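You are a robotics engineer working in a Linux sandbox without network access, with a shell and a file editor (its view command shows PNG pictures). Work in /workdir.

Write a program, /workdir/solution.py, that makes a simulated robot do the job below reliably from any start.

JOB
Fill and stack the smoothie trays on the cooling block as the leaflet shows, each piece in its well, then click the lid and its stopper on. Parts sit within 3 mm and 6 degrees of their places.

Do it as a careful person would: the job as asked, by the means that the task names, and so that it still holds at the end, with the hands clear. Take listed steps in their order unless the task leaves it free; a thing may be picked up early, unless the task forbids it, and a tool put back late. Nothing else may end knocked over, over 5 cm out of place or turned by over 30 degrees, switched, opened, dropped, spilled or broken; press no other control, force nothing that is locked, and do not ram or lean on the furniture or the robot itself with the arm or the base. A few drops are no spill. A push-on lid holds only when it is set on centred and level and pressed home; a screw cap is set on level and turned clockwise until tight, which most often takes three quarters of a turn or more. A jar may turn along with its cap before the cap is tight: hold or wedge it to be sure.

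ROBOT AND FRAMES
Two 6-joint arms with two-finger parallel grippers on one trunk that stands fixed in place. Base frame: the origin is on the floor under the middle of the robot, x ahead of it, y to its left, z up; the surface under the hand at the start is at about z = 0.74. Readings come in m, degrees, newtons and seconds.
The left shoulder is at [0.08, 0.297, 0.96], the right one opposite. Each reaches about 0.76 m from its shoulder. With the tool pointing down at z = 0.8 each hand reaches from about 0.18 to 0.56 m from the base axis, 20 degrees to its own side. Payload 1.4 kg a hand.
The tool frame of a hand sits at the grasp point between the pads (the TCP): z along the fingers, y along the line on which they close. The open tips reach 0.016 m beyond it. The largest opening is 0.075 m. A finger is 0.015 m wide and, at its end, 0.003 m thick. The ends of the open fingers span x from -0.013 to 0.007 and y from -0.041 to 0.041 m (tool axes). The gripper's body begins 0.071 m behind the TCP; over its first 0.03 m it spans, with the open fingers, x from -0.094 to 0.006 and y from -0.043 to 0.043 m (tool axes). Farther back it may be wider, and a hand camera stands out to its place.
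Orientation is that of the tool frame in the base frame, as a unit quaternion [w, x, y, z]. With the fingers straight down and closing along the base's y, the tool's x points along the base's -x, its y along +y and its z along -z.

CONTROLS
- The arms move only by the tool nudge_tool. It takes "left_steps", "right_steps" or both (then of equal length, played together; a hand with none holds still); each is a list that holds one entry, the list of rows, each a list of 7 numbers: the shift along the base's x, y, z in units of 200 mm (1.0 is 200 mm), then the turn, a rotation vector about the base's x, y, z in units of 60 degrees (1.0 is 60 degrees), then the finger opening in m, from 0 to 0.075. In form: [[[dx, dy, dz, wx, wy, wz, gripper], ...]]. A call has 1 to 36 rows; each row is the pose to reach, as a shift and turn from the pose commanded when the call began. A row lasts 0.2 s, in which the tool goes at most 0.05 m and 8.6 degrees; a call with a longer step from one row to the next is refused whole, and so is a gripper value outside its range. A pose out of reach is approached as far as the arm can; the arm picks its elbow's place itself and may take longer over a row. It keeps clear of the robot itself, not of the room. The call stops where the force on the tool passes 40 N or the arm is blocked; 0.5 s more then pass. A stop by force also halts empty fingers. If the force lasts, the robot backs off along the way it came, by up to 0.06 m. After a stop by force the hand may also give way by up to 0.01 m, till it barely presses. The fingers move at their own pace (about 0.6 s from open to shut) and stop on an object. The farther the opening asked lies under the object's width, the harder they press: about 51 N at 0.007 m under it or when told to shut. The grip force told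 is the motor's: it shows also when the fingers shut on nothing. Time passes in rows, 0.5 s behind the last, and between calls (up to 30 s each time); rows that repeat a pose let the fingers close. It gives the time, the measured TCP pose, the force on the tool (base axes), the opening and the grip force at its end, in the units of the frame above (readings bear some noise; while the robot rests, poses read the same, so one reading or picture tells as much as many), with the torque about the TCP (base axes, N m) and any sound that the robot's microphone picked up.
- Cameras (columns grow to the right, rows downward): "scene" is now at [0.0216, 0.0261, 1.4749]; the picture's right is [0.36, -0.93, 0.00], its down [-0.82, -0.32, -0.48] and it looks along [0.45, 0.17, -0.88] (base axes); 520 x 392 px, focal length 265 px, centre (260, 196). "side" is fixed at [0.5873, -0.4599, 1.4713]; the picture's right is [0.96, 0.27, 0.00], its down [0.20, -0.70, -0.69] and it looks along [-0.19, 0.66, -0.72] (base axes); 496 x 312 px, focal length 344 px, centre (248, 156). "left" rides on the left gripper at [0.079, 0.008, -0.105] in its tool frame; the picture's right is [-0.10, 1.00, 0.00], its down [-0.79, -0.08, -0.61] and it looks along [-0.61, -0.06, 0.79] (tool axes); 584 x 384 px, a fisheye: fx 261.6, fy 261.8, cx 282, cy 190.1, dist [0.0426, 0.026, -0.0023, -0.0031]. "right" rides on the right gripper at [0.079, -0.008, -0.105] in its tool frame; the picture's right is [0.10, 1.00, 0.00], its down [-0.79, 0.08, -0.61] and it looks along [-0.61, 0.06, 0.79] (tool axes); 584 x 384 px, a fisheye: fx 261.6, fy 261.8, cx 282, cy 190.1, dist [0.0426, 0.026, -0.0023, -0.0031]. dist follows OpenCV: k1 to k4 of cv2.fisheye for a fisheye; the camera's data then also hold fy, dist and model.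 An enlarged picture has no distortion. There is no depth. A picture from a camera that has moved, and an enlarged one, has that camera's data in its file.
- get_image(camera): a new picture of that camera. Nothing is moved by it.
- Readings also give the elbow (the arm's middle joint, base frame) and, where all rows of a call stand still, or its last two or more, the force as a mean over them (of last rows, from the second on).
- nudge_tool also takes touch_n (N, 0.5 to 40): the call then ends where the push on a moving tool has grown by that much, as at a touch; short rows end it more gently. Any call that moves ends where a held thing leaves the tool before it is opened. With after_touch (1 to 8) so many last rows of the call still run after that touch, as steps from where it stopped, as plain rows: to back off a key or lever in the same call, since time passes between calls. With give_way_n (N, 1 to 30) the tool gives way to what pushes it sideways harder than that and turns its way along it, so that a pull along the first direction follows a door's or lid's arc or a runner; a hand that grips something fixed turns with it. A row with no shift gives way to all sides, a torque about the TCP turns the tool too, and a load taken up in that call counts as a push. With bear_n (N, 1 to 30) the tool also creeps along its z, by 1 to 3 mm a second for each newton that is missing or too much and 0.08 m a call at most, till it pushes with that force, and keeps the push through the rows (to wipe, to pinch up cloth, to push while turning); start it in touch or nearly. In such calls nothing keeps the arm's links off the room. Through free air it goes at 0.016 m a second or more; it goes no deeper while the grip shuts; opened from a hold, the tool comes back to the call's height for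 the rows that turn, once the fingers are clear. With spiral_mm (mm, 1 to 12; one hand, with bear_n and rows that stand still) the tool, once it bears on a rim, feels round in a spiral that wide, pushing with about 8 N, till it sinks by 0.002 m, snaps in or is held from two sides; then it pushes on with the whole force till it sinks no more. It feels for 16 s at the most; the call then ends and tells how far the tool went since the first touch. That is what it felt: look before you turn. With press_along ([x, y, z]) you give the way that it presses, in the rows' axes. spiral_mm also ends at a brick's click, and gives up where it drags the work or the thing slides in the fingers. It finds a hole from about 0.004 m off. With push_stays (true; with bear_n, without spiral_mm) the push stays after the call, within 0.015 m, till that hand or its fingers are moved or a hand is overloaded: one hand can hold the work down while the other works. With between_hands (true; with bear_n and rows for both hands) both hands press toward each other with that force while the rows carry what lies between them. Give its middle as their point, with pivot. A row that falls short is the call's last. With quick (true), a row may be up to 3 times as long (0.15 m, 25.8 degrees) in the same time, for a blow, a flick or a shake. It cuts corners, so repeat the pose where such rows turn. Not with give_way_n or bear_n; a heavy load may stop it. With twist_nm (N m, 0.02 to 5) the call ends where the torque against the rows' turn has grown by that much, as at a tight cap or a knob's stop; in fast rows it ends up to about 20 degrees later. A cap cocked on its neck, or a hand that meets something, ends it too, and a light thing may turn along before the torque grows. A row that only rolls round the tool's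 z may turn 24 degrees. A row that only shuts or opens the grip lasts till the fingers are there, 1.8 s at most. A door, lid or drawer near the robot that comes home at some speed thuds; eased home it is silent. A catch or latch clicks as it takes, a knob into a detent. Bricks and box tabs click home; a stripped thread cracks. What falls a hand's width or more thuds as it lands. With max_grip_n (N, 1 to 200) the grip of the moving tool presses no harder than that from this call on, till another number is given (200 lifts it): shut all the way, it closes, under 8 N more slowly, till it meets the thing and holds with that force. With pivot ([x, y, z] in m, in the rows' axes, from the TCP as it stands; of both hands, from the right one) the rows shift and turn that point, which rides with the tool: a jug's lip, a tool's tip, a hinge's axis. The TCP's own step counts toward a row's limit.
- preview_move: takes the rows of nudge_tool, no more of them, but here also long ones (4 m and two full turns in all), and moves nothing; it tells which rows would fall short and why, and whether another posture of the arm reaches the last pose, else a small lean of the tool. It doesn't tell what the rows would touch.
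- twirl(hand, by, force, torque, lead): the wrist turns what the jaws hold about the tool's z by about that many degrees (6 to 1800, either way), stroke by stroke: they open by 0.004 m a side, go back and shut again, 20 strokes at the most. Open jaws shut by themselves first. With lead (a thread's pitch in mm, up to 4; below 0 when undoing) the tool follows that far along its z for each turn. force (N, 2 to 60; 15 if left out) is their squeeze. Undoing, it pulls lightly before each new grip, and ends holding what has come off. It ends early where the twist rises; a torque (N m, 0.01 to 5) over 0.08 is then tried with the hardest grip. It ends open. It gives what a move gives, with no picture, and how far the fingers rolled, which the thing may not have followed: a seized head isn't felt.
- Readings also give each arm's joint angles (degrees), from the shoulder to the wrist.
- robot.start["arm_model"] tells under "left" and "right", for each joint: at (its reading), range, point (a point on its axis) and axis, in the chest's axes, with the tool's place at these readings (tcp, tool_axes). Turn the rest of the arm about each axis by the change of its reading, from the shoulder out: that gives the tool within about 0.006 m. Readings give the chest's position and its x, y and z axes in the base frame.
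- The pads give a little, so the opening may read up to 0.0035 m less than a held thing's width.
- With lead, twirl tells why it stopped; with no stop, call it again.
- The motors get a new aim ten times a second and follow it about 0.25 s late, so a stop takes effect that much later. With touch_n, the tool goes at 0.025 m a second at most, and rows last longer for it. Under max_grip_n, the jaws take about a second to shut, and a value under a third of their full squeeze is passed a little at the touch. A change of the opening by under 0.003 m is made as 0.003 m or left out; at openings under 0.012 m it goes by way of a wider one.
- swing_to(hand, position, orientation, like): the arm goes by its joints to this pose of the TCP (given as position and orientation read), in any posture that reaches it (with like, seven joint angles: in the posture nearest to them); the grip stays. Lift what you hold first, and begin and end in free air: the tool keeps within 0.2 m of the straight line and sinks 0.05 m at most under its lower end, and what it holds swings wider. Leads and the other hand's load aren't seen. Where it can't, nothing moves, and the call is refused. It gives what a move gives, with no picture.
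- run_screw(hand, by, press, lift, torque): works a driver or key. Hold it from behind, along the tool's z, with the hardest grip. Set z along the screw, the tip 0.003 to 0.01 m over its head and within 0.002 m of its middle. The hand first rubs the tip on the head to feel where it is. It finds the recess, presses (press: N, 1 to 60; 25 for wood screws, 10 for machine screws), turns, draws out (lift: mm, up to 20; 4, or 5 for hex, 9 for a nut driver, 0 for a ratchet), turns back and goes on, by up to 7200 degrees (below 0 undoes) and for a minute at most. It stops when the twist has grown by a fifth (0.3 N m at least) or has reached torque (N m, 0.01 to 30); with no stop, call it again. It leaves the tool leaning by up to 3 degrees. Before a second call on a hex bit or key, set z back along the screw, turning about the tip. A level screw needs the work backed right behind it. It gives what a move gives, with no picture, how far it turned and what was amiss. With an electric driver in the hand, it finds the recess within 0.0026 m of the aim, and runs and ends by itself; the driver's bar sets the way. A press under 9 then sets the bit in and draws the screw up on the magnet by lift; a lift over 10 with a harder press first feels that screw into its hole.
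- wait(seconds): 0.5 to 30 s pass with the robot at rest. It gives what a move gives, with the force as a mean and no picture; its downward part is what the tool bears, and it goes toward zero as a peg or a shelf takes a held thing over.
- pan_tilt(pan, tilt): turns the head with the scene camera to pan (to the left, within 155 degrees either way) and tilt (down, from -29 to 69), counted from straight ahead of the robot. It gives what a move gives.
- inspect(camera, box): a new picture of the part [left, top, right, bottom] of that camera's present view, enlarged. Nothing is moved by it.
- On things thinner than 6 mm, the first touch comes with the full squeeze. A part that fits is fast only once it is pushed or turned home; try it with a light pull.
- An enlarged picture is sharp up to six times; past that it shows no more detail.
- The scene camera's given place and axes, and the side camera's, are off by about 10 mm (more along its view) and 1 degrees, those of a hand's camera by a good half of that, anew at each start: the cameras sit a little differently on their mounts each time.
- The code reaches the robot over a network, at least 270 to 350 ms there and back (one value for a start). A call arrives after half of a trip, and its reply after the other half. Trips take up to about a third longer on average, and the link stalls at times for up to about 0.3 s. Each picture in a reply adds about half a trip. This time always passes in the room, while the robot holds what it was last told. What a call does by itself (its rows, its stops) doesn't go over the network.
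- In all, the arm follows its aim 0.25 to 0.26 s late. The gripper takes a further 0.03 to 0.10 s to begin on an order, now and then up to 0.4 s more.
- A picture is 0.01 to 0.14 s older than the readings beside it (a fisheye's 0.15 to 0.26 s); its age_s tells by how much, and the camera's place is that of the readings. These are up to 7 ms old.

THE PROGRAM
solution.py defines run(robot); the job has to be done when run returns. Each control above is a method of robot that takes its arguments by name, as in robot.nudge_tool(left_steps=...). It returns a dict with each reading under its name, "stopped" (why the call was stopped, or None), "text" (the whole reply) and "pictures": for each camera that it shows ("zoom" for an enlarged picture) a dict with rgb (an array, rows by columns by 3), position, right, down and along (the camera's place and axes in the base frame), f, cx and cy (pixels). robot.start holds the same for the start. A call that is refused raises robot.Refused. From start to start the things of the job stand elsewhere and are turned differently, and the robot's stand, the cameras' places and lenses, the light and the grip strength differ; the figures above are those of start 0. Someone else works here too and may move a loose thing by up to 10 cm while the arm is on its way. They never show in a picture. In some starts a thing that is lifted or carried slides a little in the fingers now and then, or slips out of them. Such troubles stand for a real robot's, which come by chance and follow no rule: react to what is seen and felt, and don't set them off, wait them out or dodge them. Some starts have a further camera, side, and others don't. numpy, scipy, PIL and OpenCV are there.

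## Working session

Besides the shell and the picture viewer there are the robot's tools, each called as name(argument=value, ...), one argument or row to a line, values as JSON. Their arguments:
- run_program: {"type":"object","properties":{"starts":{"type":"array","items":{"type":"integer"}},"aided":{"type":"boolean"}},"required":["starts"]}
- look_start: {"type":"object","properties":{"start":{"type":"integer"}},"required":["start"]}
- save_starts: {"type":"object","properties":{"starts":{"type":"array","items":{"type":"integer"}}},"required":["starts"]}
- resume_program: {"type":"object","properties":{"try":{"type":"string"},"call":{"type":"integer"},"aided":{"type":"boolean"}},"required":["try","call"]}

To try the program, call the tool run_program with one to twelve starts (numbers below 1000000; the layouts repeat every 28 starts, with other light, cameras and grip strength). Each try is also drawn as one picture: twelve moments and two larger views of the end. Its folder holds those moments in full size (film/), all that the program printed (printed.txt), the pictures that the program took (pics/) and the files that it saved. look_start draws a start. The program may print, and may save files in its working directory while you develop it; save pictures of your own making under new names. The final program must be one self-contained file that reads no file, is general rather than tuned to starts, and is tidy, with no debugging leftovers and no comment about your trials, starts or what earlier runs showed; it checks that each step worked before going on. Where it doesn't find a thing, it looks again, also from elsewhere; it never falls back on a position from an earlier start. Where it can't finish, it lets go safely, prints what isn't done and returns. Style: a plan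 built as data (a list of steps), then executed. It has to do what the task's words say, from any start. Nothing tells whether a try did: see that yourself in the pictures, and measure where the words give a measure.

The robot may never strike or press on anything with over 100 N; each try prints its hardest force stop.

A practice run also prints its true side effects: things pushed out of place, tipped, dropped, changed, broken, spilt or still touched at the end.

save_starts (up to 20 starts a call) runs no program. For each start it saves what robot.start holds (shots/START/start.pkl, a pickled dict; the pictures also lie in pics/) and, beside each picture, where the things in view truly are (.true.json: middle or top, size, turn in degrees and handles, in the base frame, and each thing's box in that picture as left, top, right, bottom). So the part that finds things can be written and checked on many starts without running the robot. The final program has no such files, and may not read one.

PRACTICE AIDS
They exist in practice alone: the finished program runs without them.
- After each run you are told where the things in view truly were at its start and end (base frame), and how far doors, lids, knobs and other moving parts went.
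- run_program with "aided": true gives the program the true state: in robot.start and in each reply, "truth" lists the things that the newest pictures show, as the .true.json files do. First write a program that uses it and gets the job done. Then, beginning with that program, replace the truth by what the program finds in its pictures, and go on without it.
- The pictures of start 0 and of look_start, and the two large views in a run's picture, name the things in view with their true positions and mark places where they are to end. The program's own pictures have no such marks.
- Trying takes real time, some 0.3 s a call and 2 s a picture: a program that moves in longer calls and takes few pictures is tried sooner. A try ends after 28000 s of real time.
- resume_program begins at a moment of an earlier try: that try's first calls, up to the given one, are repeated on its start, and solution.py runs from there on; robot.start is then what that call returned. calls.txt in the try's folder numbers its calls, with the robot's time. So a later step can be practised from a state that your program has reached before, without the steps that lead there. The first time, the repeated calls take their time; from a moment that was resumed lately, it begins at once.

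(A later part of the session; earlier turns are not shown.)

```bash
cd /workdir; cat src/g_plan.py src/y_steps.py
```

```text
# ---------------------------------------------------------------- keeping clear and choosing grips

def hand_points(opening):
    """Points on the fingers, palm, camera and wrist, in the tool frame."""
    rails = [[(row[x], side * (opening / 2 + row[y]), row[0]) for row in FINGER]
             for x, y, side in product((1, 2), (3, 4), (1, -1))]
    heights = np.array([0.016, 0.012, 0.007, 0.002, -0.004, -0.01, -0.017, -0.025, -0.034, -0.044, -0.051, -0.058])
    fingers = np.array([[np.interp(-heights, -FINGER[:, 0], column) for column in np.transpose(rail)] for rail in rails])
    fingers = np.concatenate([fingers, (fingers[2:4] + fingers[6:8]) / 2]).transpose(0, 2, 1).reshape(-1, 3)
    palm = list(product(np.linspace(-0.097, 0.01, 6), np.linspace(-0.05, 0.05, 5), [-0.053]))
    wrist = lathe([(0.032, -0.11), (0.035, -0.16), (0.05, -0.2)], 8) - TCP_ASIDE * X
    return np.vstack([fingers, palm, PALM, HAND_CAMERA, wrist, [(0.035, 0, -0.11)]])


class HeightMap:
    """The heights of some solids on the table, widened by several margins."""

    CELL, CORNER, CELLS = 0.0015, np.array([0.1, -0.55]), (560, 960)
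    PENALTIES = {0.0015: 30, 0.003: 2.5, 0.006: 0.8, 0.012: 0.25}

    def __init__(self, solids):
        self.heights = np.full(self.CELLS, TABLE_Z, np.float32)
        for solid in sorted(solids, key=lambda solid: solid[:, 2].max()):
            outline = np.round((solid[:, :2] - self.CORNER) / self.CELL)[:, ::-1].astype(np.int32)
            cv2.fillConvexPoly(self.heights, cv2.convexHull(outline), float(max(solid[:, 2].max(), TABLE_Z)))
        self.widened = []
        for margin in self.PENALTIES:
            cells = round(margin / self.CELL)
            disc = norm(np.mgrid[-cells:cells + 1, -cells:cells + 1], axis=0) < cells - 0.2
            self.widened.append(cv2.dilate(self.heights, disc.astype(np.uint8)).ravel())

    def cells(self, points):
        cells = ((points[..., :2] - self.CORNER) / self.CELL + 0.5).astype(int).clip(0, np.subtract(self.CELLS, 1))
        return cells @ [self.CELLS[1], 1]

    def crowding(self, poses, points):
        """A penalty for each pose that grows as the points come near things."""
        points = transform(poses, points)
        cells = self.cells(points)
        depths = [(heights[cells] - points[..., 2]).max(-1) for heights in self.widened]
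        return sum(penalty * np.clip((depth + 0.002) / 0.003, 0, 1) for penalty, depth in zip(self.PENALTIES.values(), depths))

    def lift_needed(self, poses, points):
        points = transform(poses, points)
        return (self.widened[-1][self.cells(points)] - points[..., 2]).max(-1)


class Terrain(HeightMap):
    """Everything in the room that a hand must keep clear of."""

    def __init__(self, room, without=None):
        solids = [PLATE] + [transform(pose, rectangle(half, 0.011, 0)[0]) for pose, half in room.boards]
        solids += [strip + room.board[:3, 3] for strip in LEAFLET]
        solids += [transform(thing.pose, solid) for thing in room.things if thing is not without for solid in BODIES[thing.kind]]
        super().__init__(solids)
        self.eye, self.relays = room.eye[:3, 3], room.relays

    def free_spots(self, spots, radius):
        """Those of some places that the head sees and around which the table or the board is bare, at that height."""
        cells = self.cells(spots[:, None] + np.vstack([around(0, reach) for reach in np.linspace(0, radius, 4)]))
        low, high = self.heights.ravel()[cells].min(1), self.widened[-1][cells].max(1)
        spots = np.c_[spots[:, :2], high][(high < low + 0.001) & (high < BOARD_Z + 0.001)]
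        rays = spots + np.multiply.outer(np.linspace(0.01, 0.25, 25), self.eye - spots) + around(0, 0.012)[::3, None, None]
        return spots[(self.widened[-1][self.cells(rays)] < rays[..., 2]).all((0, 1))]


Grip = namedtuple("Grip", "width opening force point")
GRIPS = {
    "banana": Grip(0.0302, 0.012, None, 0.0115 * Z),
    "apricot": Grip(0.031, 0.011, 4.0, 0.012 * Z),
    "date": Grip(0.0199, 0.012, None, 0.012 * Z),
    "nut": Grip(0.020, 0.011, 4.0, 0.012 * Z),
    "stopper": Grip(0.014, 0.016, 45, 0.011 * Z),
    "lid": Grip(2 * KNOB_RADIUS, 0.016, 45, 0.0105 * Z),
    **dict.fromkeys(TRAYS, Grip(WALL, 0.019, 45, 0.006 * Z)),
}
LONG_WIDTH, SLANT_WIDTH, FLANGE_WIDTH, OVER_RIDGE = 0.040, 0.0172, 0.022, 0.0025
STEEP, STEEPEST = 43 * DEG, 54 * DEG
LEAN_RANGE = (-26 * DEG, 40 * DEG)
RELAY_COST, CRAMPED_COST, BLOCKED_COST = 5.0, 16.0, 25.0
PRESSED = ("lid", "stopper")
HARD_TO_SEE_ON = {"banana": BOARD_Z, "nut": BOARD_Z, "lid": TABLE_Z}


def upright_lean(held):
    """How far the tool leans, camera side down, when a thing that it holds so is upright."""
    return np.arctan2(-held[:, 2, 0], -held[:, 2, 2])


def holds(thing, aside, over):
    """Ways to hold a thing from above: tool poses in its frame, the widths gripped and how much each is disliked."""
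    kind, width = thing.kind, GRIPS[thing.kind].width
    if kind in TRAYS:
        spots = [(level((along, side * (RIM_HALF[1] - WALL / 2), -0.009)), width, 250 * along ** 2)
                 for side in (1, -1) for along in (-0.06, -0.03, 0, 0.03, 0.06)]
        spots += [(level((side * (RIM_HALF[0] - WALL / 2), along, -0.009), np.pi / 2), width, 0.5 + 250 * along ** 2)
                  for side in (1, -1) for along in (-0.03, 0, 0.03)]
    elif kind in ROUND or kind == "lid":
        rings = {"stopper": [(0.0125, width, 0), (0.002, FLANGE_WIDTH, 4)], "lid": [(0.009, width, 0)]}.get(kind, [(0, width, 0)])
        spots = [(level(height * Z, yaw), *ring) for height, *ring in rings for yaw in np.arange(0, 180, 15) * DEG]
        spots += [(frame(SHAPES[kind].middle, thing.pose[:3, :3].T) @ turn(Z, yaw), FLANGE_WIDTH, 9)
                  for yaw in np.arange(0, 180, 15) * DEG if kind == "stopper" and tilt_of(thing.pose) > TOPPLED / 2]
    else:
        spots = [(np.eye(4), width, 0)] + [(turn(thing.pose[2, :3], yaw * DEG) @ turn(Z, np.pi / 2), LONG_WIDTH, 0.7 + yaw ** 2 / 56)
                                           for yaw in (0, -8, 8, -15, 15, -23, 23)]
        rolls = ((30, 3), (60, 1), (120, 1)) if tilt_of(thing.pose) > TOPPLED / 2 else ((0, 2), (16, 1), (24, 2))
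        spots = spots * (over < 0.004) + [(turn(X, way * roll * DEG), SLANT_WIDTH, dislike) for roll, dislike in rolls for way in (1, -1)]
    skews = np.array([0, -10, 10, -20, 20, -28, 28] if kind in TRAYS else [0, -8, 8] if kind in PIECES else [0]) * DEG
    index, half_turn, skew, lean = np.array(list(product(range(len(spots)), (0, np.pi), skews, np.arange(0, 360, 7.5) * DEG))).T
    places, widths, dislikes = (np.array(column)[index.astype(int)] for column in zip(*spots))
    axes = places @ turn(Z, half_turn)
    taken, held = (axes @ turn(X, angle) @ turn(Y, np.pi - lean) for angle in (skew, skew * (kind not in TRAYS)))
    up = (thing.pose @ taken)[:, 2]
    offset = frame(-GRIPS[kind].point + 0.004 * up[:, :1] * X - np.abs(up[:, 1:2]) * widths[:, None] * 0.3 * Z)
    if kind in PIECES and thing.place[2] > USUAL_TOP["block"] or kind == "stopper" and tilt_of(thing.pose) > TOPPLED:
        over = OVER_RIDGE + over / 2
    offset = offset @ frame(aside * X + over * up[:, :3])
    keep = -up[:, 2] > np.cos(STEEPEST)
    if kind == "stopper":
        keep &= (widths == FLANGE_WIDTH) | (np.abs(upright_lean(held) - 20 * DEG) < 78 * DEG)
    too_high = over + 0.012 * np.abs(up[:, 1]) * (thing.kind in LONG) > 0.009
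    dislikes = dislikes + (skew != 0) * 1.0 + 5 * np.abs(skew) + 5 * (-up[:, 2] < np.cos(STEEP)) + 15 * too_high
    if kind not in SMALL:
        aloft = frame((0.5, 0, 1))
        itself = HeightMap([transform(aloft, solid) for solid in BODIES[kind]])
        dislikes[keep] += itself.crowding(aloft @ (taken @ offset)[keep], hand_points(width + GRIPS[kind].opening))
        keep &= dislikes < BLOCKED_COST
    return (taken @ offset)[keep], (held @ offset)[keep], widths[keep], dislikes[keep]


def pose_costs(arm, terrain, poses, opening):
    """How awkward each tool pose is: its lean, a stretched arm, nearness to limits and to things, and a blocked view."""
    joints = arm.calibration.joints(poses)
    margin = joint_margin(joints)
    costs = np.where(margin > 0, (tilt_of(poses) / (30 * DEG)) ** 2 + 3 * np.exp(-margin.clip(0) / (5 * DEG)), np.inf)
    sight = np.linspace(0.5 * TIPS, arm.calibration.mount[:3, 3], 12)[4:]
    reachable = np.isfinite(costs)
    _, first, back = np.unique(poses[reachable].round(4) + 0.0, axis=0, return_index=True, return_inverse=True)
    crowding = [terrain.crowding(batch, hand_points(opening)) + 0.25 * terrain.crowding(batch, sight)
                for batch in np.array_split(poses[reachable][first], len(first) // 500 + 1)]
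    costs[reachable] += np.concatenate(crowding)[back.ravel()]
    as_read = transform(arm.calibration.base @ forward(joints[reachable]), np.vstack([PALM, HAND_CAMERA]))
    off_plate = (as_read[..., ::2] - [PLATE_EDGE, PLATE_TOP]).max(-1).min(-1)
    costs[reachable] += BLOCKED_COST * ((0.024 - off_plate).clip(0) / 0.016) ** 2
    costs += 0.05 * joints[..., ROLL] ** 2 + 3.5 * np.exp((LOWEST - joints)[..., ELBOW] / (16 * DEG))
    costs += np.exp((joints - HIGHEST)[..., WRIST].clip(max=0) / (10 * DEG))
    return np.where(costs < BLOCKED_COST, costs, np.inf)


def turned_copies(kind, pose):
    """The poses in which a part looks the same."""
    return pose @ turn(Z, np.arange(0, 360, 15 if kind in ROUND else 180) * DEG)


@dataclass(eq=False)
class Grasp:
    """pose: the tool's as it takes the thing; hold: the same in the thing's frame; onward: its cost at the seat, if it is to go there."""
    cost: float
    arm: Arm
    thing: Thing
    pose: np.ndarray
    hold: np.ndarray
    width: float
    onward: float | None
    tries: int = 0

    @property
    def point(self):
        """Where the thing's origin is in the tool frame."""
        return inv(self.hold)[:3, 3]

    @property
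    def opening(self):
        return self.width + GRIPS[self.thing.kind].opening

    @property
    def load(self):
        """Points on the thing in the tool frame, set close along the lower edge of a tray or the lid."""
        points = np.vstack(BODIES[self.thing.kind])
        if self.thing.kind not in SMALL:
            points = np.vstack([points, rectangle(RIM_HALF, 0, points[:, 2].min(), spacing=0.008)[0]])
        return transform(inv(self.hold), points)


def best_hold(shift, arm, terrain, thing, seat, failed, near=None, loyalty=1):
    """The best way for an arm to take a thing: for carrying it to its seat if that can be, else for setting it down."""
    taken, held, widths, costs = holds(thing, *shift)
    poses, onward = thing.pose @ taken, np.full(len(taken), np.inf)
    for width in set(widths):
        rows = widths == width
        costs[rows] += pose_costs(arm, terrain, poses[rows], width + GRIPS[thing.kind].opening)
        rows &= costs < costs.min() + 12
        if rows.any() and seat is not None and not (thing.kind in PIECES and tilt_of(thing.pose) > TOPPLED):
            goals = turned_copies(thing.kind, seat) @ held[rows, None]
            onward[rows] = 1.5 * pose_costs(arm, terrain, goals, width + GRIPS[thing.kind].opening).min(1)
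    relayed = any(norm(place - thing.place) < 0.03 for place, _ in terrain.relays)
    onward += (thing.kind in PRESSED) * (tilt_of(held) / (24 * DEG)) ** 4
    onward += np.select([widths == GRIPS[thing.kind].width, (widths == LONG_WIDTH) & relayed], [0, 8], np.inf)
    for pose in failed:
        shifts, spins = difference(poses, pose)
        costs += 1.5 * (norm(shifts, axis=1) < 0.02) * np.exp(-(norm(spins, axis=1) / (30 * DEG)) ** 2)
    if near is not None:
        shifts, spins = difference(poses, near)
        costs += loyalty * (np.tanh(norm(shifts, axis=1) / 0.1) + np.tanh(norm(spins, axis=1) / (20 * DEG)))
    upright = upright_lean(held)
    relay = RELAY_COST + np.minimum(7 * np.abs(upright - upright.clip(*LEAN_RANGE)) + 12 * np.abs(held[:, 2, 1]), 11)
    passed_on = arm.side == "left" or relayed
    relay += np.inf if thing.kind in TRAYS else 2 * RELAY_COST * (passed_on and tilt_of(thing.pose) < 10 * DEG)
    best = np.argmin(costs + np.minimum(onward, relay))
    return Grasp(costs[best] + min(onward[best], relay[best]), arm, thing, poses[best], held[best], widths[best],
                 onward[best] if onward[best] < relay[best] else None)


def best_grasp(arm, terrain, thing, *terms):
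    """The best grasp by a thing's middle or, where there is no room for that, a little beside or above it."""
    grasps = [best_hold((0, 0), arm, terrain, thing, *terms)]
    if thing.kind in SMALL and grasps[0].cost > CRAMPED_COST:
        shifts = list(product((0, 0.0035, -0.0035), (0, 0.003))) + [(0, 0.006), (0, 0.0085)] * (thing.kind in LONG)
        for shift in shifts[1:]:
            grasps.append(best_hold(shift, arm, terrain, thing, *terms))
            grasps[-1].cost += 1000 * norm(shift)
    return min(grasps, key=lambda grasp: grasp.cost)


def relay_poses(grasp, room):
    """Poses in which a part can be set down for the left arm, upright or nearer to that, else as it lay; and their costs."""
    kind, up, terrain = grasp.thing.kind, grasp.thing.pose[2, :3], Terrain(room)
    size = SHAPES[kind].radius
    grid = np.array(list(product(np.arange(room.table_edge + 0.06 + size / 2, 0.52, 0.012), np.arange(-0.16, 0.3, 0.012), [0])))
    spots, costs = [], []
    for radius, cramped in ((0.032, 0), (0.02, 1), (0.01, 3)):
        free = terrain.free_spots(grid, radius + size / 2)
        awkward = sum(((norm((free - ARM_BASES[side])[:, :2], axis=1) - 0.43) / 0.08) ** 2 for side in {"left", grasp.arm.side})
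        awkward = awkward + 1.5 * (np.abs(free[:, 2] - HARD_TO_SEE_ON.get(kind, 0)) < 0.005)
        awkward = awkward + 2 * np.exp((0.12 + size - norm((free - room.top.place)[:, :2], axis=1)) / 0.04)
        for index in np.argsort(awkward):
            if len(spots) < 5 + 2 * cramped and all(norm(free[index] - spot) > 0.03 for spot in spots):
                spots, costs = [*spots, free[index]], [*costs, awkward[index] + cramped]
    leans = [lean * DEG for lean in (0, 15, 30, 42, 60)[:4 if kind in ROUND else 5] if not lean or up[2] < np.cos((lean + 30) * DEG)]
    leans += [np.arccos(up[2])] if up[2] < np.cos(15 * DEG) else []
    index, lean, yaw = np.reshape(list(product(range(len(spots)), leans, np.arange(0, 360, 15) * DEG)), (-1, 3)).T
    poses = turn(Z, yaw) @ turn(unit(np.cross(up, Z)), lean)
    poses[:, :3, 3] = np.reshape(spots, (-1, 3))[index.astype(int)] + drop_of(kind, poses)[:, None] * Z
    facing_the_arm = (unit((poses[:, :3, 3] - ARM_BASES["left"])[:, :2]) * poses[:, :2, 2]).sum(1) ** 2
    no_gain = (lean > 0) & (np.cos(lean) < up[2] + 0.01)
    unsteady = np.minimum((lean / (22 if kind in ROUND else 12) / DEG) ** 2, 6) + lean
    in_the_way = np.where(terrain.lift_needed(poses, np.vstack(BODIES[kind])) > 0.003, np.inf, 0)
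    costs = np.array(costs)[index.astype(int)] + unsteady + 8 * no_gain + 2 * facing_the_arm + in_the_way
    return np.array([*poses, grasp.thing.pose]), np.r_[costs, BLOCKED_COST]


Step = namedtuple("Step", "action part onto well")


def seat_of(step, base):
    """Where a step's part belongs, for the pose of what it goes onto."""
    return well_seat(base, step.well, step.part) if step.well else base @ frame(RISE.get(step.part, KNOB_HEIGHT) * Z)

# ---------------------------------------------------------------- the plan

# What the leaflet shows in each tray's wells, from the bottom tray up.
FILLINGS = {
    "yellow tray": {"long 1": "date", "long 2": "date", "middle": "banana", "round 1": "banana", "round 2": "banana"},
    "green tray": {"long 1": "nut", "long 2": "nut", "middle": "apricot", "round 1": "banana", "round 2": "banana"},
    "pink tray": {"long 1": "date", "long 2": "date", "middle": "banana", "round 1": "apricot", "round 2": "apricot"},
}
TRIES = 18


def make_plan():
    plan, below = [], "block"
    for tray, filling in FILLINGS.items():
        plan += [Step("stack", tray, below, None)] + [Step("fill", piece, tray, well) for well, piece in filling.items()]
        below = tray
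    return plan + [Step("close", "lid", below, None), Step("plug", "stopper", "lid", None)]


def describe(step):
    return f"{step.part} in the {step.onto} ({step.well})" if step.well else f"{step.part} on the {step.onto}"


def carry_out(worker, plan):
    """Work through the plan, looking before every try at what is done. Returns the steps that are left."""
    todo, tries = plan, Counter()
    while todo and tries[todo[0]] <= TRIES:
        try:
            worker.recover()
            if not worker.ready:
                worker.get_ready()
            worker.survey()
            if not worker.held:
                todo = [step for step in plan if not worker.is_done(step, step not in todo)]
            if todo and not tries[todo[0]]:
                worker.start_afresh()
            if todo and tries[todo[0]] < TRIES:
                worker.attempt(plan, todo)
        except (Setback, ValueError, worker.robot.Refused) as setback:
            print(f"{describe(todo[0])}: {setback}")
        tries.update(todo[:1])
    return todo


def run(robot):
    worker = Worker(robot)
    left = carry_out(worker, make_plan())
    worker.leave()
    print("Not done: " + "; ".join(map(describe, left)) if left else "All steps are done.")
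```

```bash
cd /workdir; sed -n 1,260p src/h_skills.py
```

```text
# ---------------------------------------------------------------- handling

HOVER, LET_GO = 0.04, 0.0025
SEEKING = np.vstack([0 * X, 0 * X, around(0, 0.0015)[[0, 6, 3, 9]], 0 * X, around(0, 0.0028)[[0, 6, 2, 8, 4, 10]]])
TIPPING, INSET, EASING = 0.006, 0.004, 0.0015
CORNERS = np.array(list(product((1, -1), (1, -1), [0])))
PLAY = {**dict.fromkeys(PIECES, np.array([0.0015, 0.0007, 0.0006, 4 * DEG, 6 * DEG, 6 * DEG])),
        "stopper": np.array([0.003, 0.0007, 0.003, 3 * DEG, 14 * DEG, 6 * DEG]),
        **dict.fromkeys((*TRAYS, "lid"), freedom(0.006, 4, 4))}
TOURS = {"left": [("pink tray", 20), ("yellow tray", 70), ("green tray", -70), ("lid", -40), ("lid", 60)],
         "right": [("lid", -70), ("lid", 0), ("lid", 70)]}
SIGHTING_ERROR = np.diag(freedom(0.0008, 0.2, 0.2) ** 2)


class Worker:
    """The two arms and the head, and what they can do together."""

    def __init__(self, robot):
        self.robot = robot
        self.arms = [Arm(robot, side) for side in ARM_BASES]
        self.room = Room(robot)
        self.ready, self.held, self.step, self.clicked = False, None, None, set()
        self.start_afresh()

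    def start_afresh(self):
        """Forget what was learnt from the tries at the last step."""
        self.tried, self.felt_thin, self.misses, self.correction = [], [], 0, np.zeros(3)

    def get_ready(self):
        """Calibrate the cameras and the arms; an arm once more if a part that it went by was moved meanwhile."""
        for arm in self.arms:
            arm.anchor()
            arm.glide(np.linspace(arm.motors, arm.PARKED[arm.side], 20), 0.042)
            arm.find_mount()
        self.room.survey_flats()
        self.room.level_camera()
        self.survey()
        for arm in self.arms:
            for _ in range(3):
                marks = self.room.all(*dict(TOURS[arm.side]))
                self.calibrate(arm)
                self.survey()
                if all(any(apart(mark.kind, mark.pose, now.pose) < 0.003 for now in self.room.all(mark.kind)) for mark in marks):
                    break
        self.ready = True

    def survey(self):
        """Clear the head's view and look over the table, or with a full hand only at the stack."""
        if self.held:
            self.stand_by()
            self.room.follow_stack()
        else:
            for arm in self.arms:
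                self.park(arm)
            self.room.survey_flats(self.clicked)
            self.room.survey_small()

    def travel(self, arm, goal, terrain, load=(), clearance=0.018, **options):
        """Go to some joint angles: straight up, over all that is in the way, and straight down."""
        points = np.vstack([hand_points(arm.gap), hand_points(max(arm.opening, arm.gap)), *load])
        line = np.linspace(arm.motors, goal, int(np.abs(goal - arm.motors).max() / DEG) + 2)
        lift = np.zeros(len(line))
        for _ in range(3):
            lift += (terrain.lift_needed(arm.calibration.tool(raised(line, lift)), points) + clearance).clip(0)
            lift = np.minimum(np.maximum.accumulate(lift), np.maximum.accumulate(lift[::-1])[::-1])
        lift = ndimage.uniform_filter1d(ndimage.maximum_filter1d(lift, 17), 15, mode="nearest")
        path = [raised(line[0], np.linspace(0, lift[0], 8)), raised(line, lift), raised(goal, np.linspace(lift[-1], 0, 8))]
        climb = [0.011 if load else 0.018] * 8
        arm.glide(np.vstack(path), np.r_[climb, [0.04] * len(line), climb], **options)

    def hover(self, arm, pose, load=()):
        """With the other arm out of the way, go to just over a tool pose and anchor the arm for the fine moves that follow."""
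        self.park(next(other for other in self.arms if other is not arm))
        self.travel(arm, raised(arm.calibration.joints(pose), HOVER), Terrain(self.room), load)
        if joint_margin(arm.motors) > 0:
            with suppress(self.robot.Refused):
                arm.anchor()

    def park(self, arm):
        if np.abs(arm.motors - arm.PARKED[arm.side]).max() > 15 * DEG:
            self.travel(arm, arm.PARKED[arm.side], Terrain(self.room), hold=1)

    def vantage(self, arm, place, roll):
        """Joint angles from which the hand camera sees a place well, with the wrist rolled about so."""
        offset = place - ARM_BASES[arm.side]
        azimuth, distance = np.arctan2(offset[1], offset[0]), norm(offset[:2])
        lean, back, rolls = np.array(list(product(np.arange(0, 55, 5) * DEG, np.arange(0, 0.35, 0.02), (roll, roll / 2)))).T
        poses = level(place, azimuth) @ frame(np.outer(-back, X) + 0.095 * Z) @ turn(Y, np.pi - lean) @ turn(Z, rolls)
        joints = arm.calibration.joints(poses)
        seen = (inv(poses @ arm.calibration.mount) @ [*place, 1])[:, :3]
        off_axis = np.arccos(unit(seen) @ unit(np.array([0, -0.25, 1])))
        return joints[np.argmin(5 * norm(seen, axis=1) + 2 * off_axis ** 2 + 0.3 * lean + 0.3 * np.abs(rolls - roll)
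                                + 100 * (joint_margin(joints) < 2 * DEG))]

    def calibrate(self, arm):
        """Learn an arm's errors by looking from several sides at parts that the head has measured."""
        arm.calibration = Calibration(ARM_BASES[arm.side], arm.calibration.mount)
        terrain, cast_known = Terrain(self.room), False
        for kind, roll in TOURS[arm.side]:
            for thing in self.room.all(kind):
                self.travel(arm, self.vantage(arm, thing.place, roll * DEG), terrain, clearance=0.05)
                view = arm.look(around(thing.place, 0.14))
                if not cast_known:
                    view.cast = arm.camera.cast = cast_like(view, self.room.overview)
                    cast_known = True
                found = Fit(thing.pose, 0, None)
                for shift in (0 * X, *around(0, 0.025)[::2]):
                    if found.support < 0.55:
                        again = fit([view], SHAPES[kind], moved(thing.pose, shift), freedom(0.02, 5, 5), 0.025)
                        found = max(found, again, key=support_of)
                if found.support > 0.4:
                    arm.calibration.learn(arm.links, inv(view.pose) @ found.pose, thing.pose, SIGHTING_ERROR + 9 * found.covariance)

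    def stand_by(self):
        """Take the held thing to the side of the stack."""
        grasp, arm = self.held, self.held.arm
        aside = self.room.top.place - ARM_BASES[arm.side]
        joints = np.array([0, 33, 85, 62, 0, 0]) * DEG
        joints[AZIMUTH] = np.arctan2(aside[1], aside[0]) + (42 if arm.side == "left" else -42) * DEG
        joints[ROLL] = arm.motors[ROLL]
        terrain, points = Terrain(self.room), np.vstack([hand_points(arm.gap), grasp.load])
        lift = terrain.lift_needed(arm.calibration.tool(joints), points) + 0.025
        self.travel(arm, raised(joints, max(lift, 0)), terrain, [grasp.load])

    def sight(self, arm, thing, other_views=()):
        """A resting thing's pose as the arm's own camera sees it."""
        room, shape = self.room, SHAPES[thing.kind]
        view = arm.look(around(thing.place, shape.radius + 0.024))
        if thing.kind in SMALL:
            shift = room.spotted(room.without_walls(view, thing.place), thing)
            thing.pose = thing.pose if shift is None else moved(thing.pose, shift)
            may_lie_flat = thing.kind not in LONG or all(norm(thing.place - place) > 0.018 for place in self.felt_thin)
            found = resting_pose([view, *other_views], thing, room.floors(thing.place), may_lie_flat)
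            if shift is None and found.support < 0.55:
                room.phantoms.append((thing.kind, thing.place))
                raise Setback(f"the {thing.kind} is no longer where it was")
        else:
            found = fit([view], shape, thing.pose, freedom(0.004, 0.7, 1), 0.008)
        if found.support < (0.22 if thing is room.top else 0.35):
            raise Setback(f"the {thing.kind} does not look as it did")
        return room.top_up(found.pose) if thing.kind in PIECES else found.pose

    def check_hold(self):
        """Measure with the hand camera how the held thing lies in the fingers. Returns the view."""
        grasp, arm, kind = self.held, self.held.arm, self.held.thing.kind
        place = transform(arm.tool, grasp.point)
        view = arm.look(around(place, SHAPES[kind].radius + 0.015))
        if kind in PIECES:
            self.room.without_walls(view, place)
        eye, view.pose = view.pose, inv(arm.tool) @ view.pose
        found = fit([view], SHAPES[kind], inv(grasp.hold), PLAY[kind], 0.006 if kind in SMALL else 0.012)
        if found.support < 0.3:
            grasp.onward = None
            raise Setback(f"the {kind} is not in the hand as it should be")
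        grasp.hold, view.pose = inv(found.pose), eye
        return view

    def watch_hold(self):
        """Measure with the head where the held tray or lid is, which also takes up what the arm is off by."""
        self.check_hold()
        grasp, thing = self.held, self.held.thing
        expected = grasp.arm.tool @ inv(grasp.hold)
        view = self.room.look(around(expected[:3, 3] - 0.015 * Z, 0.125))
        found = fit([view], SHAPES[thing.kind], expected, freedom(0.003, 1, 1.5, KNOWN_HEIGHT if thing.kind == "lid" else 0.002), 0.008)
        if found.support > 0.25:
            grasp.hold = inv(found.pose) @ grasp.arm.tool
        return view, grasp.arm.tool @ inv(grasp.hold)

    def choose(self, things, seat):
        """The handiest grasp on any of some things."""
        grasps = []
        for thing in sorted(things, key=lambda thing: norm(thing.place - self.room.top.place)):
            terrain, tries = Terrain(self.room, thing), sum(norm(pose[:3, 3] - thing.place) < 0.03 for pose in self.tried)
            for arm in self.arms:
                grasps.append(best_grasp(arm, terrain, thing, seat, self.tried))
                grasps[-1].cost += 2 * tries
                if grasps[-1].cost < 2.5:
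                    return grasps[-1]
        best = min(grasps, key=lambda grasp: grasp.cost)
        if np.isinf(best.cost):
            raise Setback(f"no {best.thing.kind} is within reach")
        return best

    def choose_roughly(self, things, seat):
        """A first grasp on things seen from afar, which may lie higher than they seem to."""
        for _ in range(3):
            with suppress(Setback):
                return self.choose(things, seat)
            for thing in things:
                thing.pose = moved(thing.pose, 0.006 * unit(self.room.eye[:3, 3] - thing.place))
        return self.choose(things, seat)

    def approach(self, grasp, seat):
        """Hover over a thing and look at it again from close by, till the grasp planned from there holds good."""
        room, thing, failed = self.room, grasp.thing, self.tried
        head_views = [room.without_walls(room.look(around(thing.place, 0.03)), thing.place)] if thing.kind in SMALL else []
        head_views = [view for view in head_views if room.spotted(view, thing) is not None]
        for attempt in range(4):
            arm, planned, grasp.arm.opening = grasp.arm, grasp, grasp.opening
            self.tried = [*failed, planned.pose]
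            self.hover(arm, planned.pose)
            thing.pose = self.sight(arm, thing, head_views)
            grasp = best_grasp(arm, Terrain(self.room, thing), thing, seat, failed, planned.pose, 1 + 2 * attempt)
            shift, spin = difference(grasp.pose, planned.pose)
            if grasp.cost > planned.cost + 10:
                grasp = self.choose([thing], seat)
            elif norm(shift) < 0.012 and norm(spin) < (20 + 5 * attempt) * DEG:
                return grasp
        raise Setback(f"no steady grasp was found for the {thing.kind}")

    def grip_fault(self, grasp):
        """What the shut fingers' gap and force show to be amiss. A long piece on its side looks flat, but is thinner."""
        arm, thing = grasp.arm, grasp.thing
        if thing.kind == "stopper" and arm.gap > 0.016:
            grasp.width, grasp.onward = FLANGE_WIDTH, None
        if abs(arm.gap + 0.0015 - grasp.width) > (0.0022 if thing.kind in TRAYS else 0.005) or arm.grip_force < 2 * NO_GRIP:
            return f"the fingers did not close on the {thing.kind}"
        if thing.kind in LONG and tilt_of(thing.pose) < 10 * DEG and arm.gap < 0.0178 < grasp.width:
            self.felt_thin.append(thing.place)
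            return f"the {thing.kind} lies on its side"
        return None

    def pick(self, grasp, seat):
        grasp = self.approach(grasp, seat)
        arm, thing, grip = grasp.arm, grasp.thing, GRIPS[grasp.thing.kind]
        arm.opening = grasp.opening
        arm.poise(grasp.pose, grip.point, 0.019)
        arm.settle(moved(grasp.pose, 0.017 * Z), grip.point, 0.0025, rounds=3)
        if arm.settle(grasp.pose, grip.point, 0.001, rounds=3) > 0.004:
            arm.rise(0.02)
            raise Setback(f"the fingers did not get round the {thing.kind}")
        arm.settle(grasp.pose, grip.point, 0.001, rounds=2)
        arm.shut(grip.force, max(grasp.width + 0.002 * (tilt_of(thing.pose) > 15 * DEG), grip.width))
        if fault := self.grip_fault(grasp):
            arm.open(grasp.opening)
            arm.rise(0.02)
            raise Setback(fault)
        grasp.hold = grasp.hold @ frame((transform(inv(grasp.pose) @ arm.tool, grip.point) - grip.point) * [1, 0, 1])
        self.held, self.felt_thin, arm.clicked = grasp, [], False
        self.room.things.remove(thing)
        arm.rise(0.02)
        if thing.kind not in SMALL:
            self.draw_clear()
        self.check_hold()

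    def draw_clear(self):
        """Draw the held tray or lid away from the stack, if it is so close beside it that it could be caught on the way up."""
        grasp, arm = self.held, self.held.arm
        shifts = np.vstack([0 * X, *(around(0, reach) for reach in (0.012, 0.025, 0.04))])
        joints = shifted(arm.motors, shifts)
        poses = arm.calibration.tool(joints)
        load = transform(inv(self.room.top.pose) @ poses, grasp.load)
        gaps = np.where(load[..., 2] < 0, (np.abs(load[..., :2]) - RIM_HALF).max(-1), np.inf).min(-1)
        costs = Terrain(self.room).crowding(poses, np.vstack([hand_points(arm.gap), grasp.load])) + 5 * norm(shifts, axis=1)
        best = np.argmin(costs + 40 * (0.02 - gaps).clip(0) + 2 * norm(difference(poses, arm.tool)[1], axis=1))
        if gaps[0] < min(0.02, gaps[best]) and not self.room.on_stack(grasp.thing):
            grasp.pose, grasp.thing.pose = moved(grasp.pose, shifts[best]), moved(grasp.thing.pose, shifts[best])
            arm.glide(np.linspace(arm.motors, joints[best], 4), 0.005)
```

```bash
cd /workdir; sed -n 260,500p src/h_skills.py
```

```text
    def handiest(self, goals, costs=0):
        """The best of some goal poses for the held thing, unless it has shifted so in the fingers that none will do."""
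        grasp = self.held
        poses = moved(goals @ grasp.hold, LET_GO * (grasp.thing.kind in PIECES) * Z)
        costs = costs + pose_costs(grasp.arm, Terrain(self.room), poses, grasp.opening)
        if not costs.min() < (grasp.onward or np.inf) + 7:
            grasp.onward = None
            raise Setback(f"the {grasp.thing.kind} can't be put down as it is held")
        return goals[costs.argmin()]

    def carry(self, goals, costs=0):
        """Take the held thing to just over the handiest of some goal poses, and return that one."""
        grasp, goal = self.held, self.handiest(goals, costs)
        self.hover(grasp.arm, goal @ grasp.hold, [grasp.load])
        return goal

    def lower(self, goal, height, tolerance, rounds=5, foot=(0, 0, 0)):
        """Creep until the held thing, or a given point of it, is at a height over its goal. Returns the miss."""
        grasp = self.held
        radius = max(SHAPES[grasp.thing.kind].radius, 0.02)
        return grasp.arm.settle(moved(goal @ grasp.hold, height * Z), transform(inv(grasp.hold), foot), tolerance, rounds, radius)

    def release(self):
        grasp, self.held = self.held, None
        self.room.things.append(Thing(grasp.thing.kind, grasp.arm.tool @ inv(grasp.hold)))
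        grasp.arm.open(grasp.opening)
        grasp.arm.rise(0.018)

    def set_down(self):
        """Put the held part where the left arm can take it well."""
        grasp, thing, self.held.onward = self.held, self.held.thing, None
        goal = self.carry(*relay_poses(grasp, self.room))
        self.room.relays.append((goal[:3, 3], np.cross(goal[:3, :3] @ np.cross(thing.pose[2, :3], Z), Z)))
        with suppress(Setback):
            self.check_hold()
        grasp.arm.poise(goal @ grasp.hold, grasp.point, 0.012)
        self.lower(goal, 0.002 * (thing.kind != "stopper"), 0.0015, rounds=3)
        self.release()

    def put_back(self):
        """Let go of the held thing where it was taken."""
        grasp, arm = self.held, self.held.arm
        self.hover(arm, grasp.pose, [grasp.load])
        arm.poise(grasp.pose, TIPS, 0.005)
        self.release()

    def aim(self, seat):
        """A seat's pose as the holding hand's camera sees it."""
        top, arm = self.room.top, self.held.arm
        seen = inv(arm.calibration.camera(arm.links)) @ self.sight(arm, top)
        arm.calibration.learn(arm.links, seen, top.pose, 2 * SIGHTING_ERROR)
        self.check_hold()
        return arm.calibration.camera(arm.links) @ seen @ inv(top.pose) @ seat

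    def fill(self, seat):
        """Lay the held piece into its well, with the fingertips kept just clear of the well's ridge."""
        grasp, arm, miss = self.held, self.held.arm, 0
        for height, tolerance, rounds in ((0.007, 0.002, 2), (LET_GO, 0.0009, 4), (LET_GO, 0.0009, 6)):
            goal = moved(self.aim(seat), self.correction)
            self.handiest(seat[None])
            shift, spin = difference(goal @ grasp.hold, arm.tool)
            if norm(shift) > 0.02 or norm(spin) > 5 * DEG:
                arm.poise(goal @ grasp.hold, grasp.point, 0.013)
            ridge = WELL_RIDGE_Z - WELL_FLOOR_Z - drop_of(grasp.thing.kind, np.eye(4))
            clear = ridge + 0.0025 - transform(grasp.hold, np.vstack(finger_solids(arm.gap)))[:, 2].min()
            miss = self.lower(goal, max(height, clear) + 0.0012 * (miss > 1.5), tolerance, rounds) / tolerance
        if miss > 3:
            raise Setback(f"the {grasp.thing.kind} did not get down into its well")
        self.release()

    def nest(self, seat):
        """Dip a corner of the held tray or lid into the rim below, draw it against that rim's walls and lay it level."""
        grasp, arm, kind, top = self.held, self.held.arm, self.held.thing.kind, self.room.top
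        view, pose = self.watch_hold()
        view.hidden = view.cover([np.vstack(BODIES[kind])], pose)
        below = fit([view], SHAPES[top.kind], top.pose, freedom(0.003, 0.1, 1, 0.0003), 0.004)
        if below.support < 0.2 or norm(difference(below.pose, top.pose)[0]) > 0.005:
            raise Setback(f"the {top.kind} is no longer where it was")
        corner = CORNERS[np.argsort(-CORNERS @ grasp.hold[:3, 3])[self.misses % 2]]
        self.misses += 1
        foot = corner * [*RIM_HALF - WALL, 0] - drop_of(kind, np.eye(4)) * Z
        tipped = seat @ frame(foot, rotation(np.cross(Z, corner * TIPPING / [*2 * RIM_HALF, 1]))) @ frame(-foot)
        outward = seat[:3, :3] @ corner
        arm.poise(tipped @ grasp.hold, transform(inv(grasp.hold), foot), 0.017)
        self.lower(moved(tipped, -INSET * outward), 0.010, 0.002, 3, foot)
        self.watch_hold()
        self.lower(moved(tipped, -INSET * outward), FOOT[kind] - 0.004, 0.001, 4, foot)
        self.lower(tipped, FOOT[kind] - 0.004, 0.001, 1, foot)
        arm.push(arm.motors, transform(inv(grasp.hold), foot), 1.6 * outward)
        shift = (transform(arm.tool @ inv(grasp.hold), foot) - transform(seat, foot)) * [1, 1, 0]
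        target = moved(seat, shift) @ grasp.hold
        arm.push(arm.calibration.joints(target), TIPS, outward - 6 * Z)
        return target, outward

    def stack(self, seat):
        """Nest the held tray, and ease it back from the walls to the middle of the rim below."""
        grasp, arm = self.held, self.held.arm
        target, outward = self.nest(seat)
        arm.push(arm.calibration.joints(target), TIPS, 0 * Z)
        self.lower(moved(arm.tool @ inv(grasp.hold), -EASING * outward), 0.001, 0.0005, 4)
        self.release()

    def click_home(self, target):
        """Press the held part down, and let go of it once it has clicked."""
        grasp, kind = self.held, self.held.thing.kind
        grasp.arm.press(target, grasp.point)
        if not grasp.arm.clicked:
            grasp.arm.rise(0.015)
            raise Setback(f"the {kind} did not click")
        self.clicked.add(kind)
        self.release()

    def close(self, seat):
        self.click_home(self.nest(seat)[0])

    def sight_hole(self, goal):
        """The mouth of the lid's hole, measured in the same close view as the held stopper."""
        view, grasp = self.check_hold(), self.held
        stopper = view.cover(BODIES["stopper"], grasp.arm.tool @ inv(grasp.hold))
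        view.hidden |= ndimage.binary_dilation(stopper, iterations=6)
        return fit([view], KNOB, goal, freedom(0.002, 0.1, 0.01), 0.003).pose

    def plug(self, seat):
        """Put the held stopper's peg into the lid's hole, aiming a little differently after each miss, and press it home."""
        grasp, arm, goal, peg = self.held, self.held.arm, self.aim(seat), FOOT["stopper"]
        for _ in range(4):
            arm.poise(goal @ grasp.hold, grasp.point, peg + 0.010)
            self.lower(goal, peg + 0.004, 0.0015, 3, -peg * Z)
            aside = SEEKING[self.misses % len(SEEKING)] - arm.drift(grasp.point, 0.002)
            self.misses += 1
            goal = self.sight_hole(goal)
            self.lower(moved(goal, aside), peg + 0.002, 0.0004, 8, -peg * Z)
            arm.dip()
            goal = self.sight_hole(goal)
            tip = transform(inv(goal) @ arm.tool @ inv(grasp.hold), -peg * Z)
            if tip[2] < -0.0022 or arm.clicked:
                return self.click_home(goal @ grasp.hold)
            arm.rise(0.012)
        raise Setback("the stopper missed its hole")

    def recover(self):
        """After a setback: get the arms in hand again, and open any fingers that have nothing left to hold."""
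        grasp = self.held
        if grasp and grasp.arm.clicked:
            self.clicked.add(grasp.thing.kind)
            self.held = None
        elif grasp:
            grasp.arm.rest(hold=5)
            if grasp.arm.gap < max(0.3 * grasp.width, grasp.width - 0.008) or grasp.arm.grip_force < NO_GRIP:
                self.held = None
        for arm in self.arms:
            if arm.shut_from and not self.held:
                arm.open(arm.shut_from)
            arm.back_off()

    def leave(self):
        """Put back what is held and take the hands away."""
        for _ in range(3):
            with suppress(Setback, self.robot.Refused):
                self.recover()
                if self.held:
                    self.put_back()
        for arm in self.arms:
            with suppress(Setback, self.robot.Refused):
                self.park(arm)

    def is_done(self, step, was_done):
        room = self.room
        if step.action != "fill":
            return step.part in (room.stacked if step.action == "stack" else self.clicked)
        if step.onto != room.top.kind:
            return step.onto in room.stacked
        if any(room.on_stack(flat) for flat in room.all(*RISE) if flat is not room.top):
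            return was_done
        return room.sits(step.part, seat_of(step, room.top.pose), 1.2 if was_done else 1.0)

    def search(self, kind):
        """Look for a missing part with the head turned other ways, then with the hand cameras behind the stack."""
        room, found = self.room, self.room.search(kind)
        for arm, way in product(self.arms, around(0, 0.13)[::3]) if kind in SMALL else ():
            if not found:
                place = (room.top.place + way) * [1, 1, 0] + BOARD_Z * Z
                self.survey()
                self.travel(arm, raised(self.vantage(arm, place, 0), 0.13), Terrain(room))
                seen = room.find_small(arm.look(around(place, 0.15)), expected=True)
                found = [thing for thing in seen if thing.kind == kind and thing.support > SURE and norm(thing.place - place) < 0.16]
        room.things = distinct(found + room.things)
        return [thing for thing in found if thing in room.things]

    def look_into_stack(self):
        """Look behind the top tray's walls, where the head does not see, with a hand camera."""
        room, arm = self.room, self.arms[0]
        for roll in (-90, 90):
            self.travel(arm, self.vantage(arm, room.top.place + 0.02 * Z, roll * DEG), Terrain(room))
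            found = distinct(room.find_on_stack(arm.look(around(room.top.place, 0.115)))[1])
            room.things += [thing for thing in found if all(norm(thing.place - other.place) > 0.019 for other in room.all(*PIECES))]

    def fetch(self, plan, todo):
        """Pick up the part for the next step, but before that any piece that lies astray on the stack."""
        room, top = self.room, self.room.top
        seats = {step: seat_of(step, top.pose) for step in plan if step.onto == top.kind}
        taken = [(step.part, seat[:3, 3]) for step, seat in seats.items() if step.well and step not in todo]

        def loose(kinds, support):
            return [thing for thing in room.all(*kinds) if thing.support > support
                    and not any(kind == thing.kind and norm(thing.place - place) < 0.012 for kind, place in taken)]

        if top.kind in TRAYS and any(len(loose([kind], SURE)) < sum(step.part == kind for step in todo) for kind in PIECES):
            self.look_into_stack()
        things = list(filter(room.on_stack, loose(PIECES, SURE)))[:1]
        if things:
            self.step = min((step for step in seats if step in todo and step.part == things[0].kind),
                            key=lambda step: norm(seats[step][:3, 3] - things[0].place), default=None)
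            miss = (things[0].place - seats.get(self.step, top.pose)[:3, 3])
            if norm(miss) < 0.005:
                self.correction = (self.correction - miss * [0.4, 0.4, 0]).clip(-0.0015, 0.0015)
        else:
            self.step, kind = todo[0], todo[0].part
            things = (loose([kind], SURE) or self.search(kind) or loose([kind], LIKELY))[:sum(step.part == kind for step in todo)]
            if not things:
                raise Setback(f"no {kind} is in sight")
        self.pick(self.choose_roughly(things, seats.get(self.step)), seats.get(self.step))

    def attempt(self, plan, todo):
        """One try at getting on with the steps that are still to do."""
        if not self.held:
            self.fetch(plan, todo)
            if not self.room.top.support:
                self.survey()
        self.held.tries += 1
        if self.held.onward and self.held.tries <= 3:
            seats = turned_copies(self.step.part, seat_of(self.step, self.room.top.pose))
            getattr(self, self.step.action)(self.carry(seats))
        elif self.held.thing.kind in TRAYS:
            self.put_back()
        else:
            self.set_down()
```

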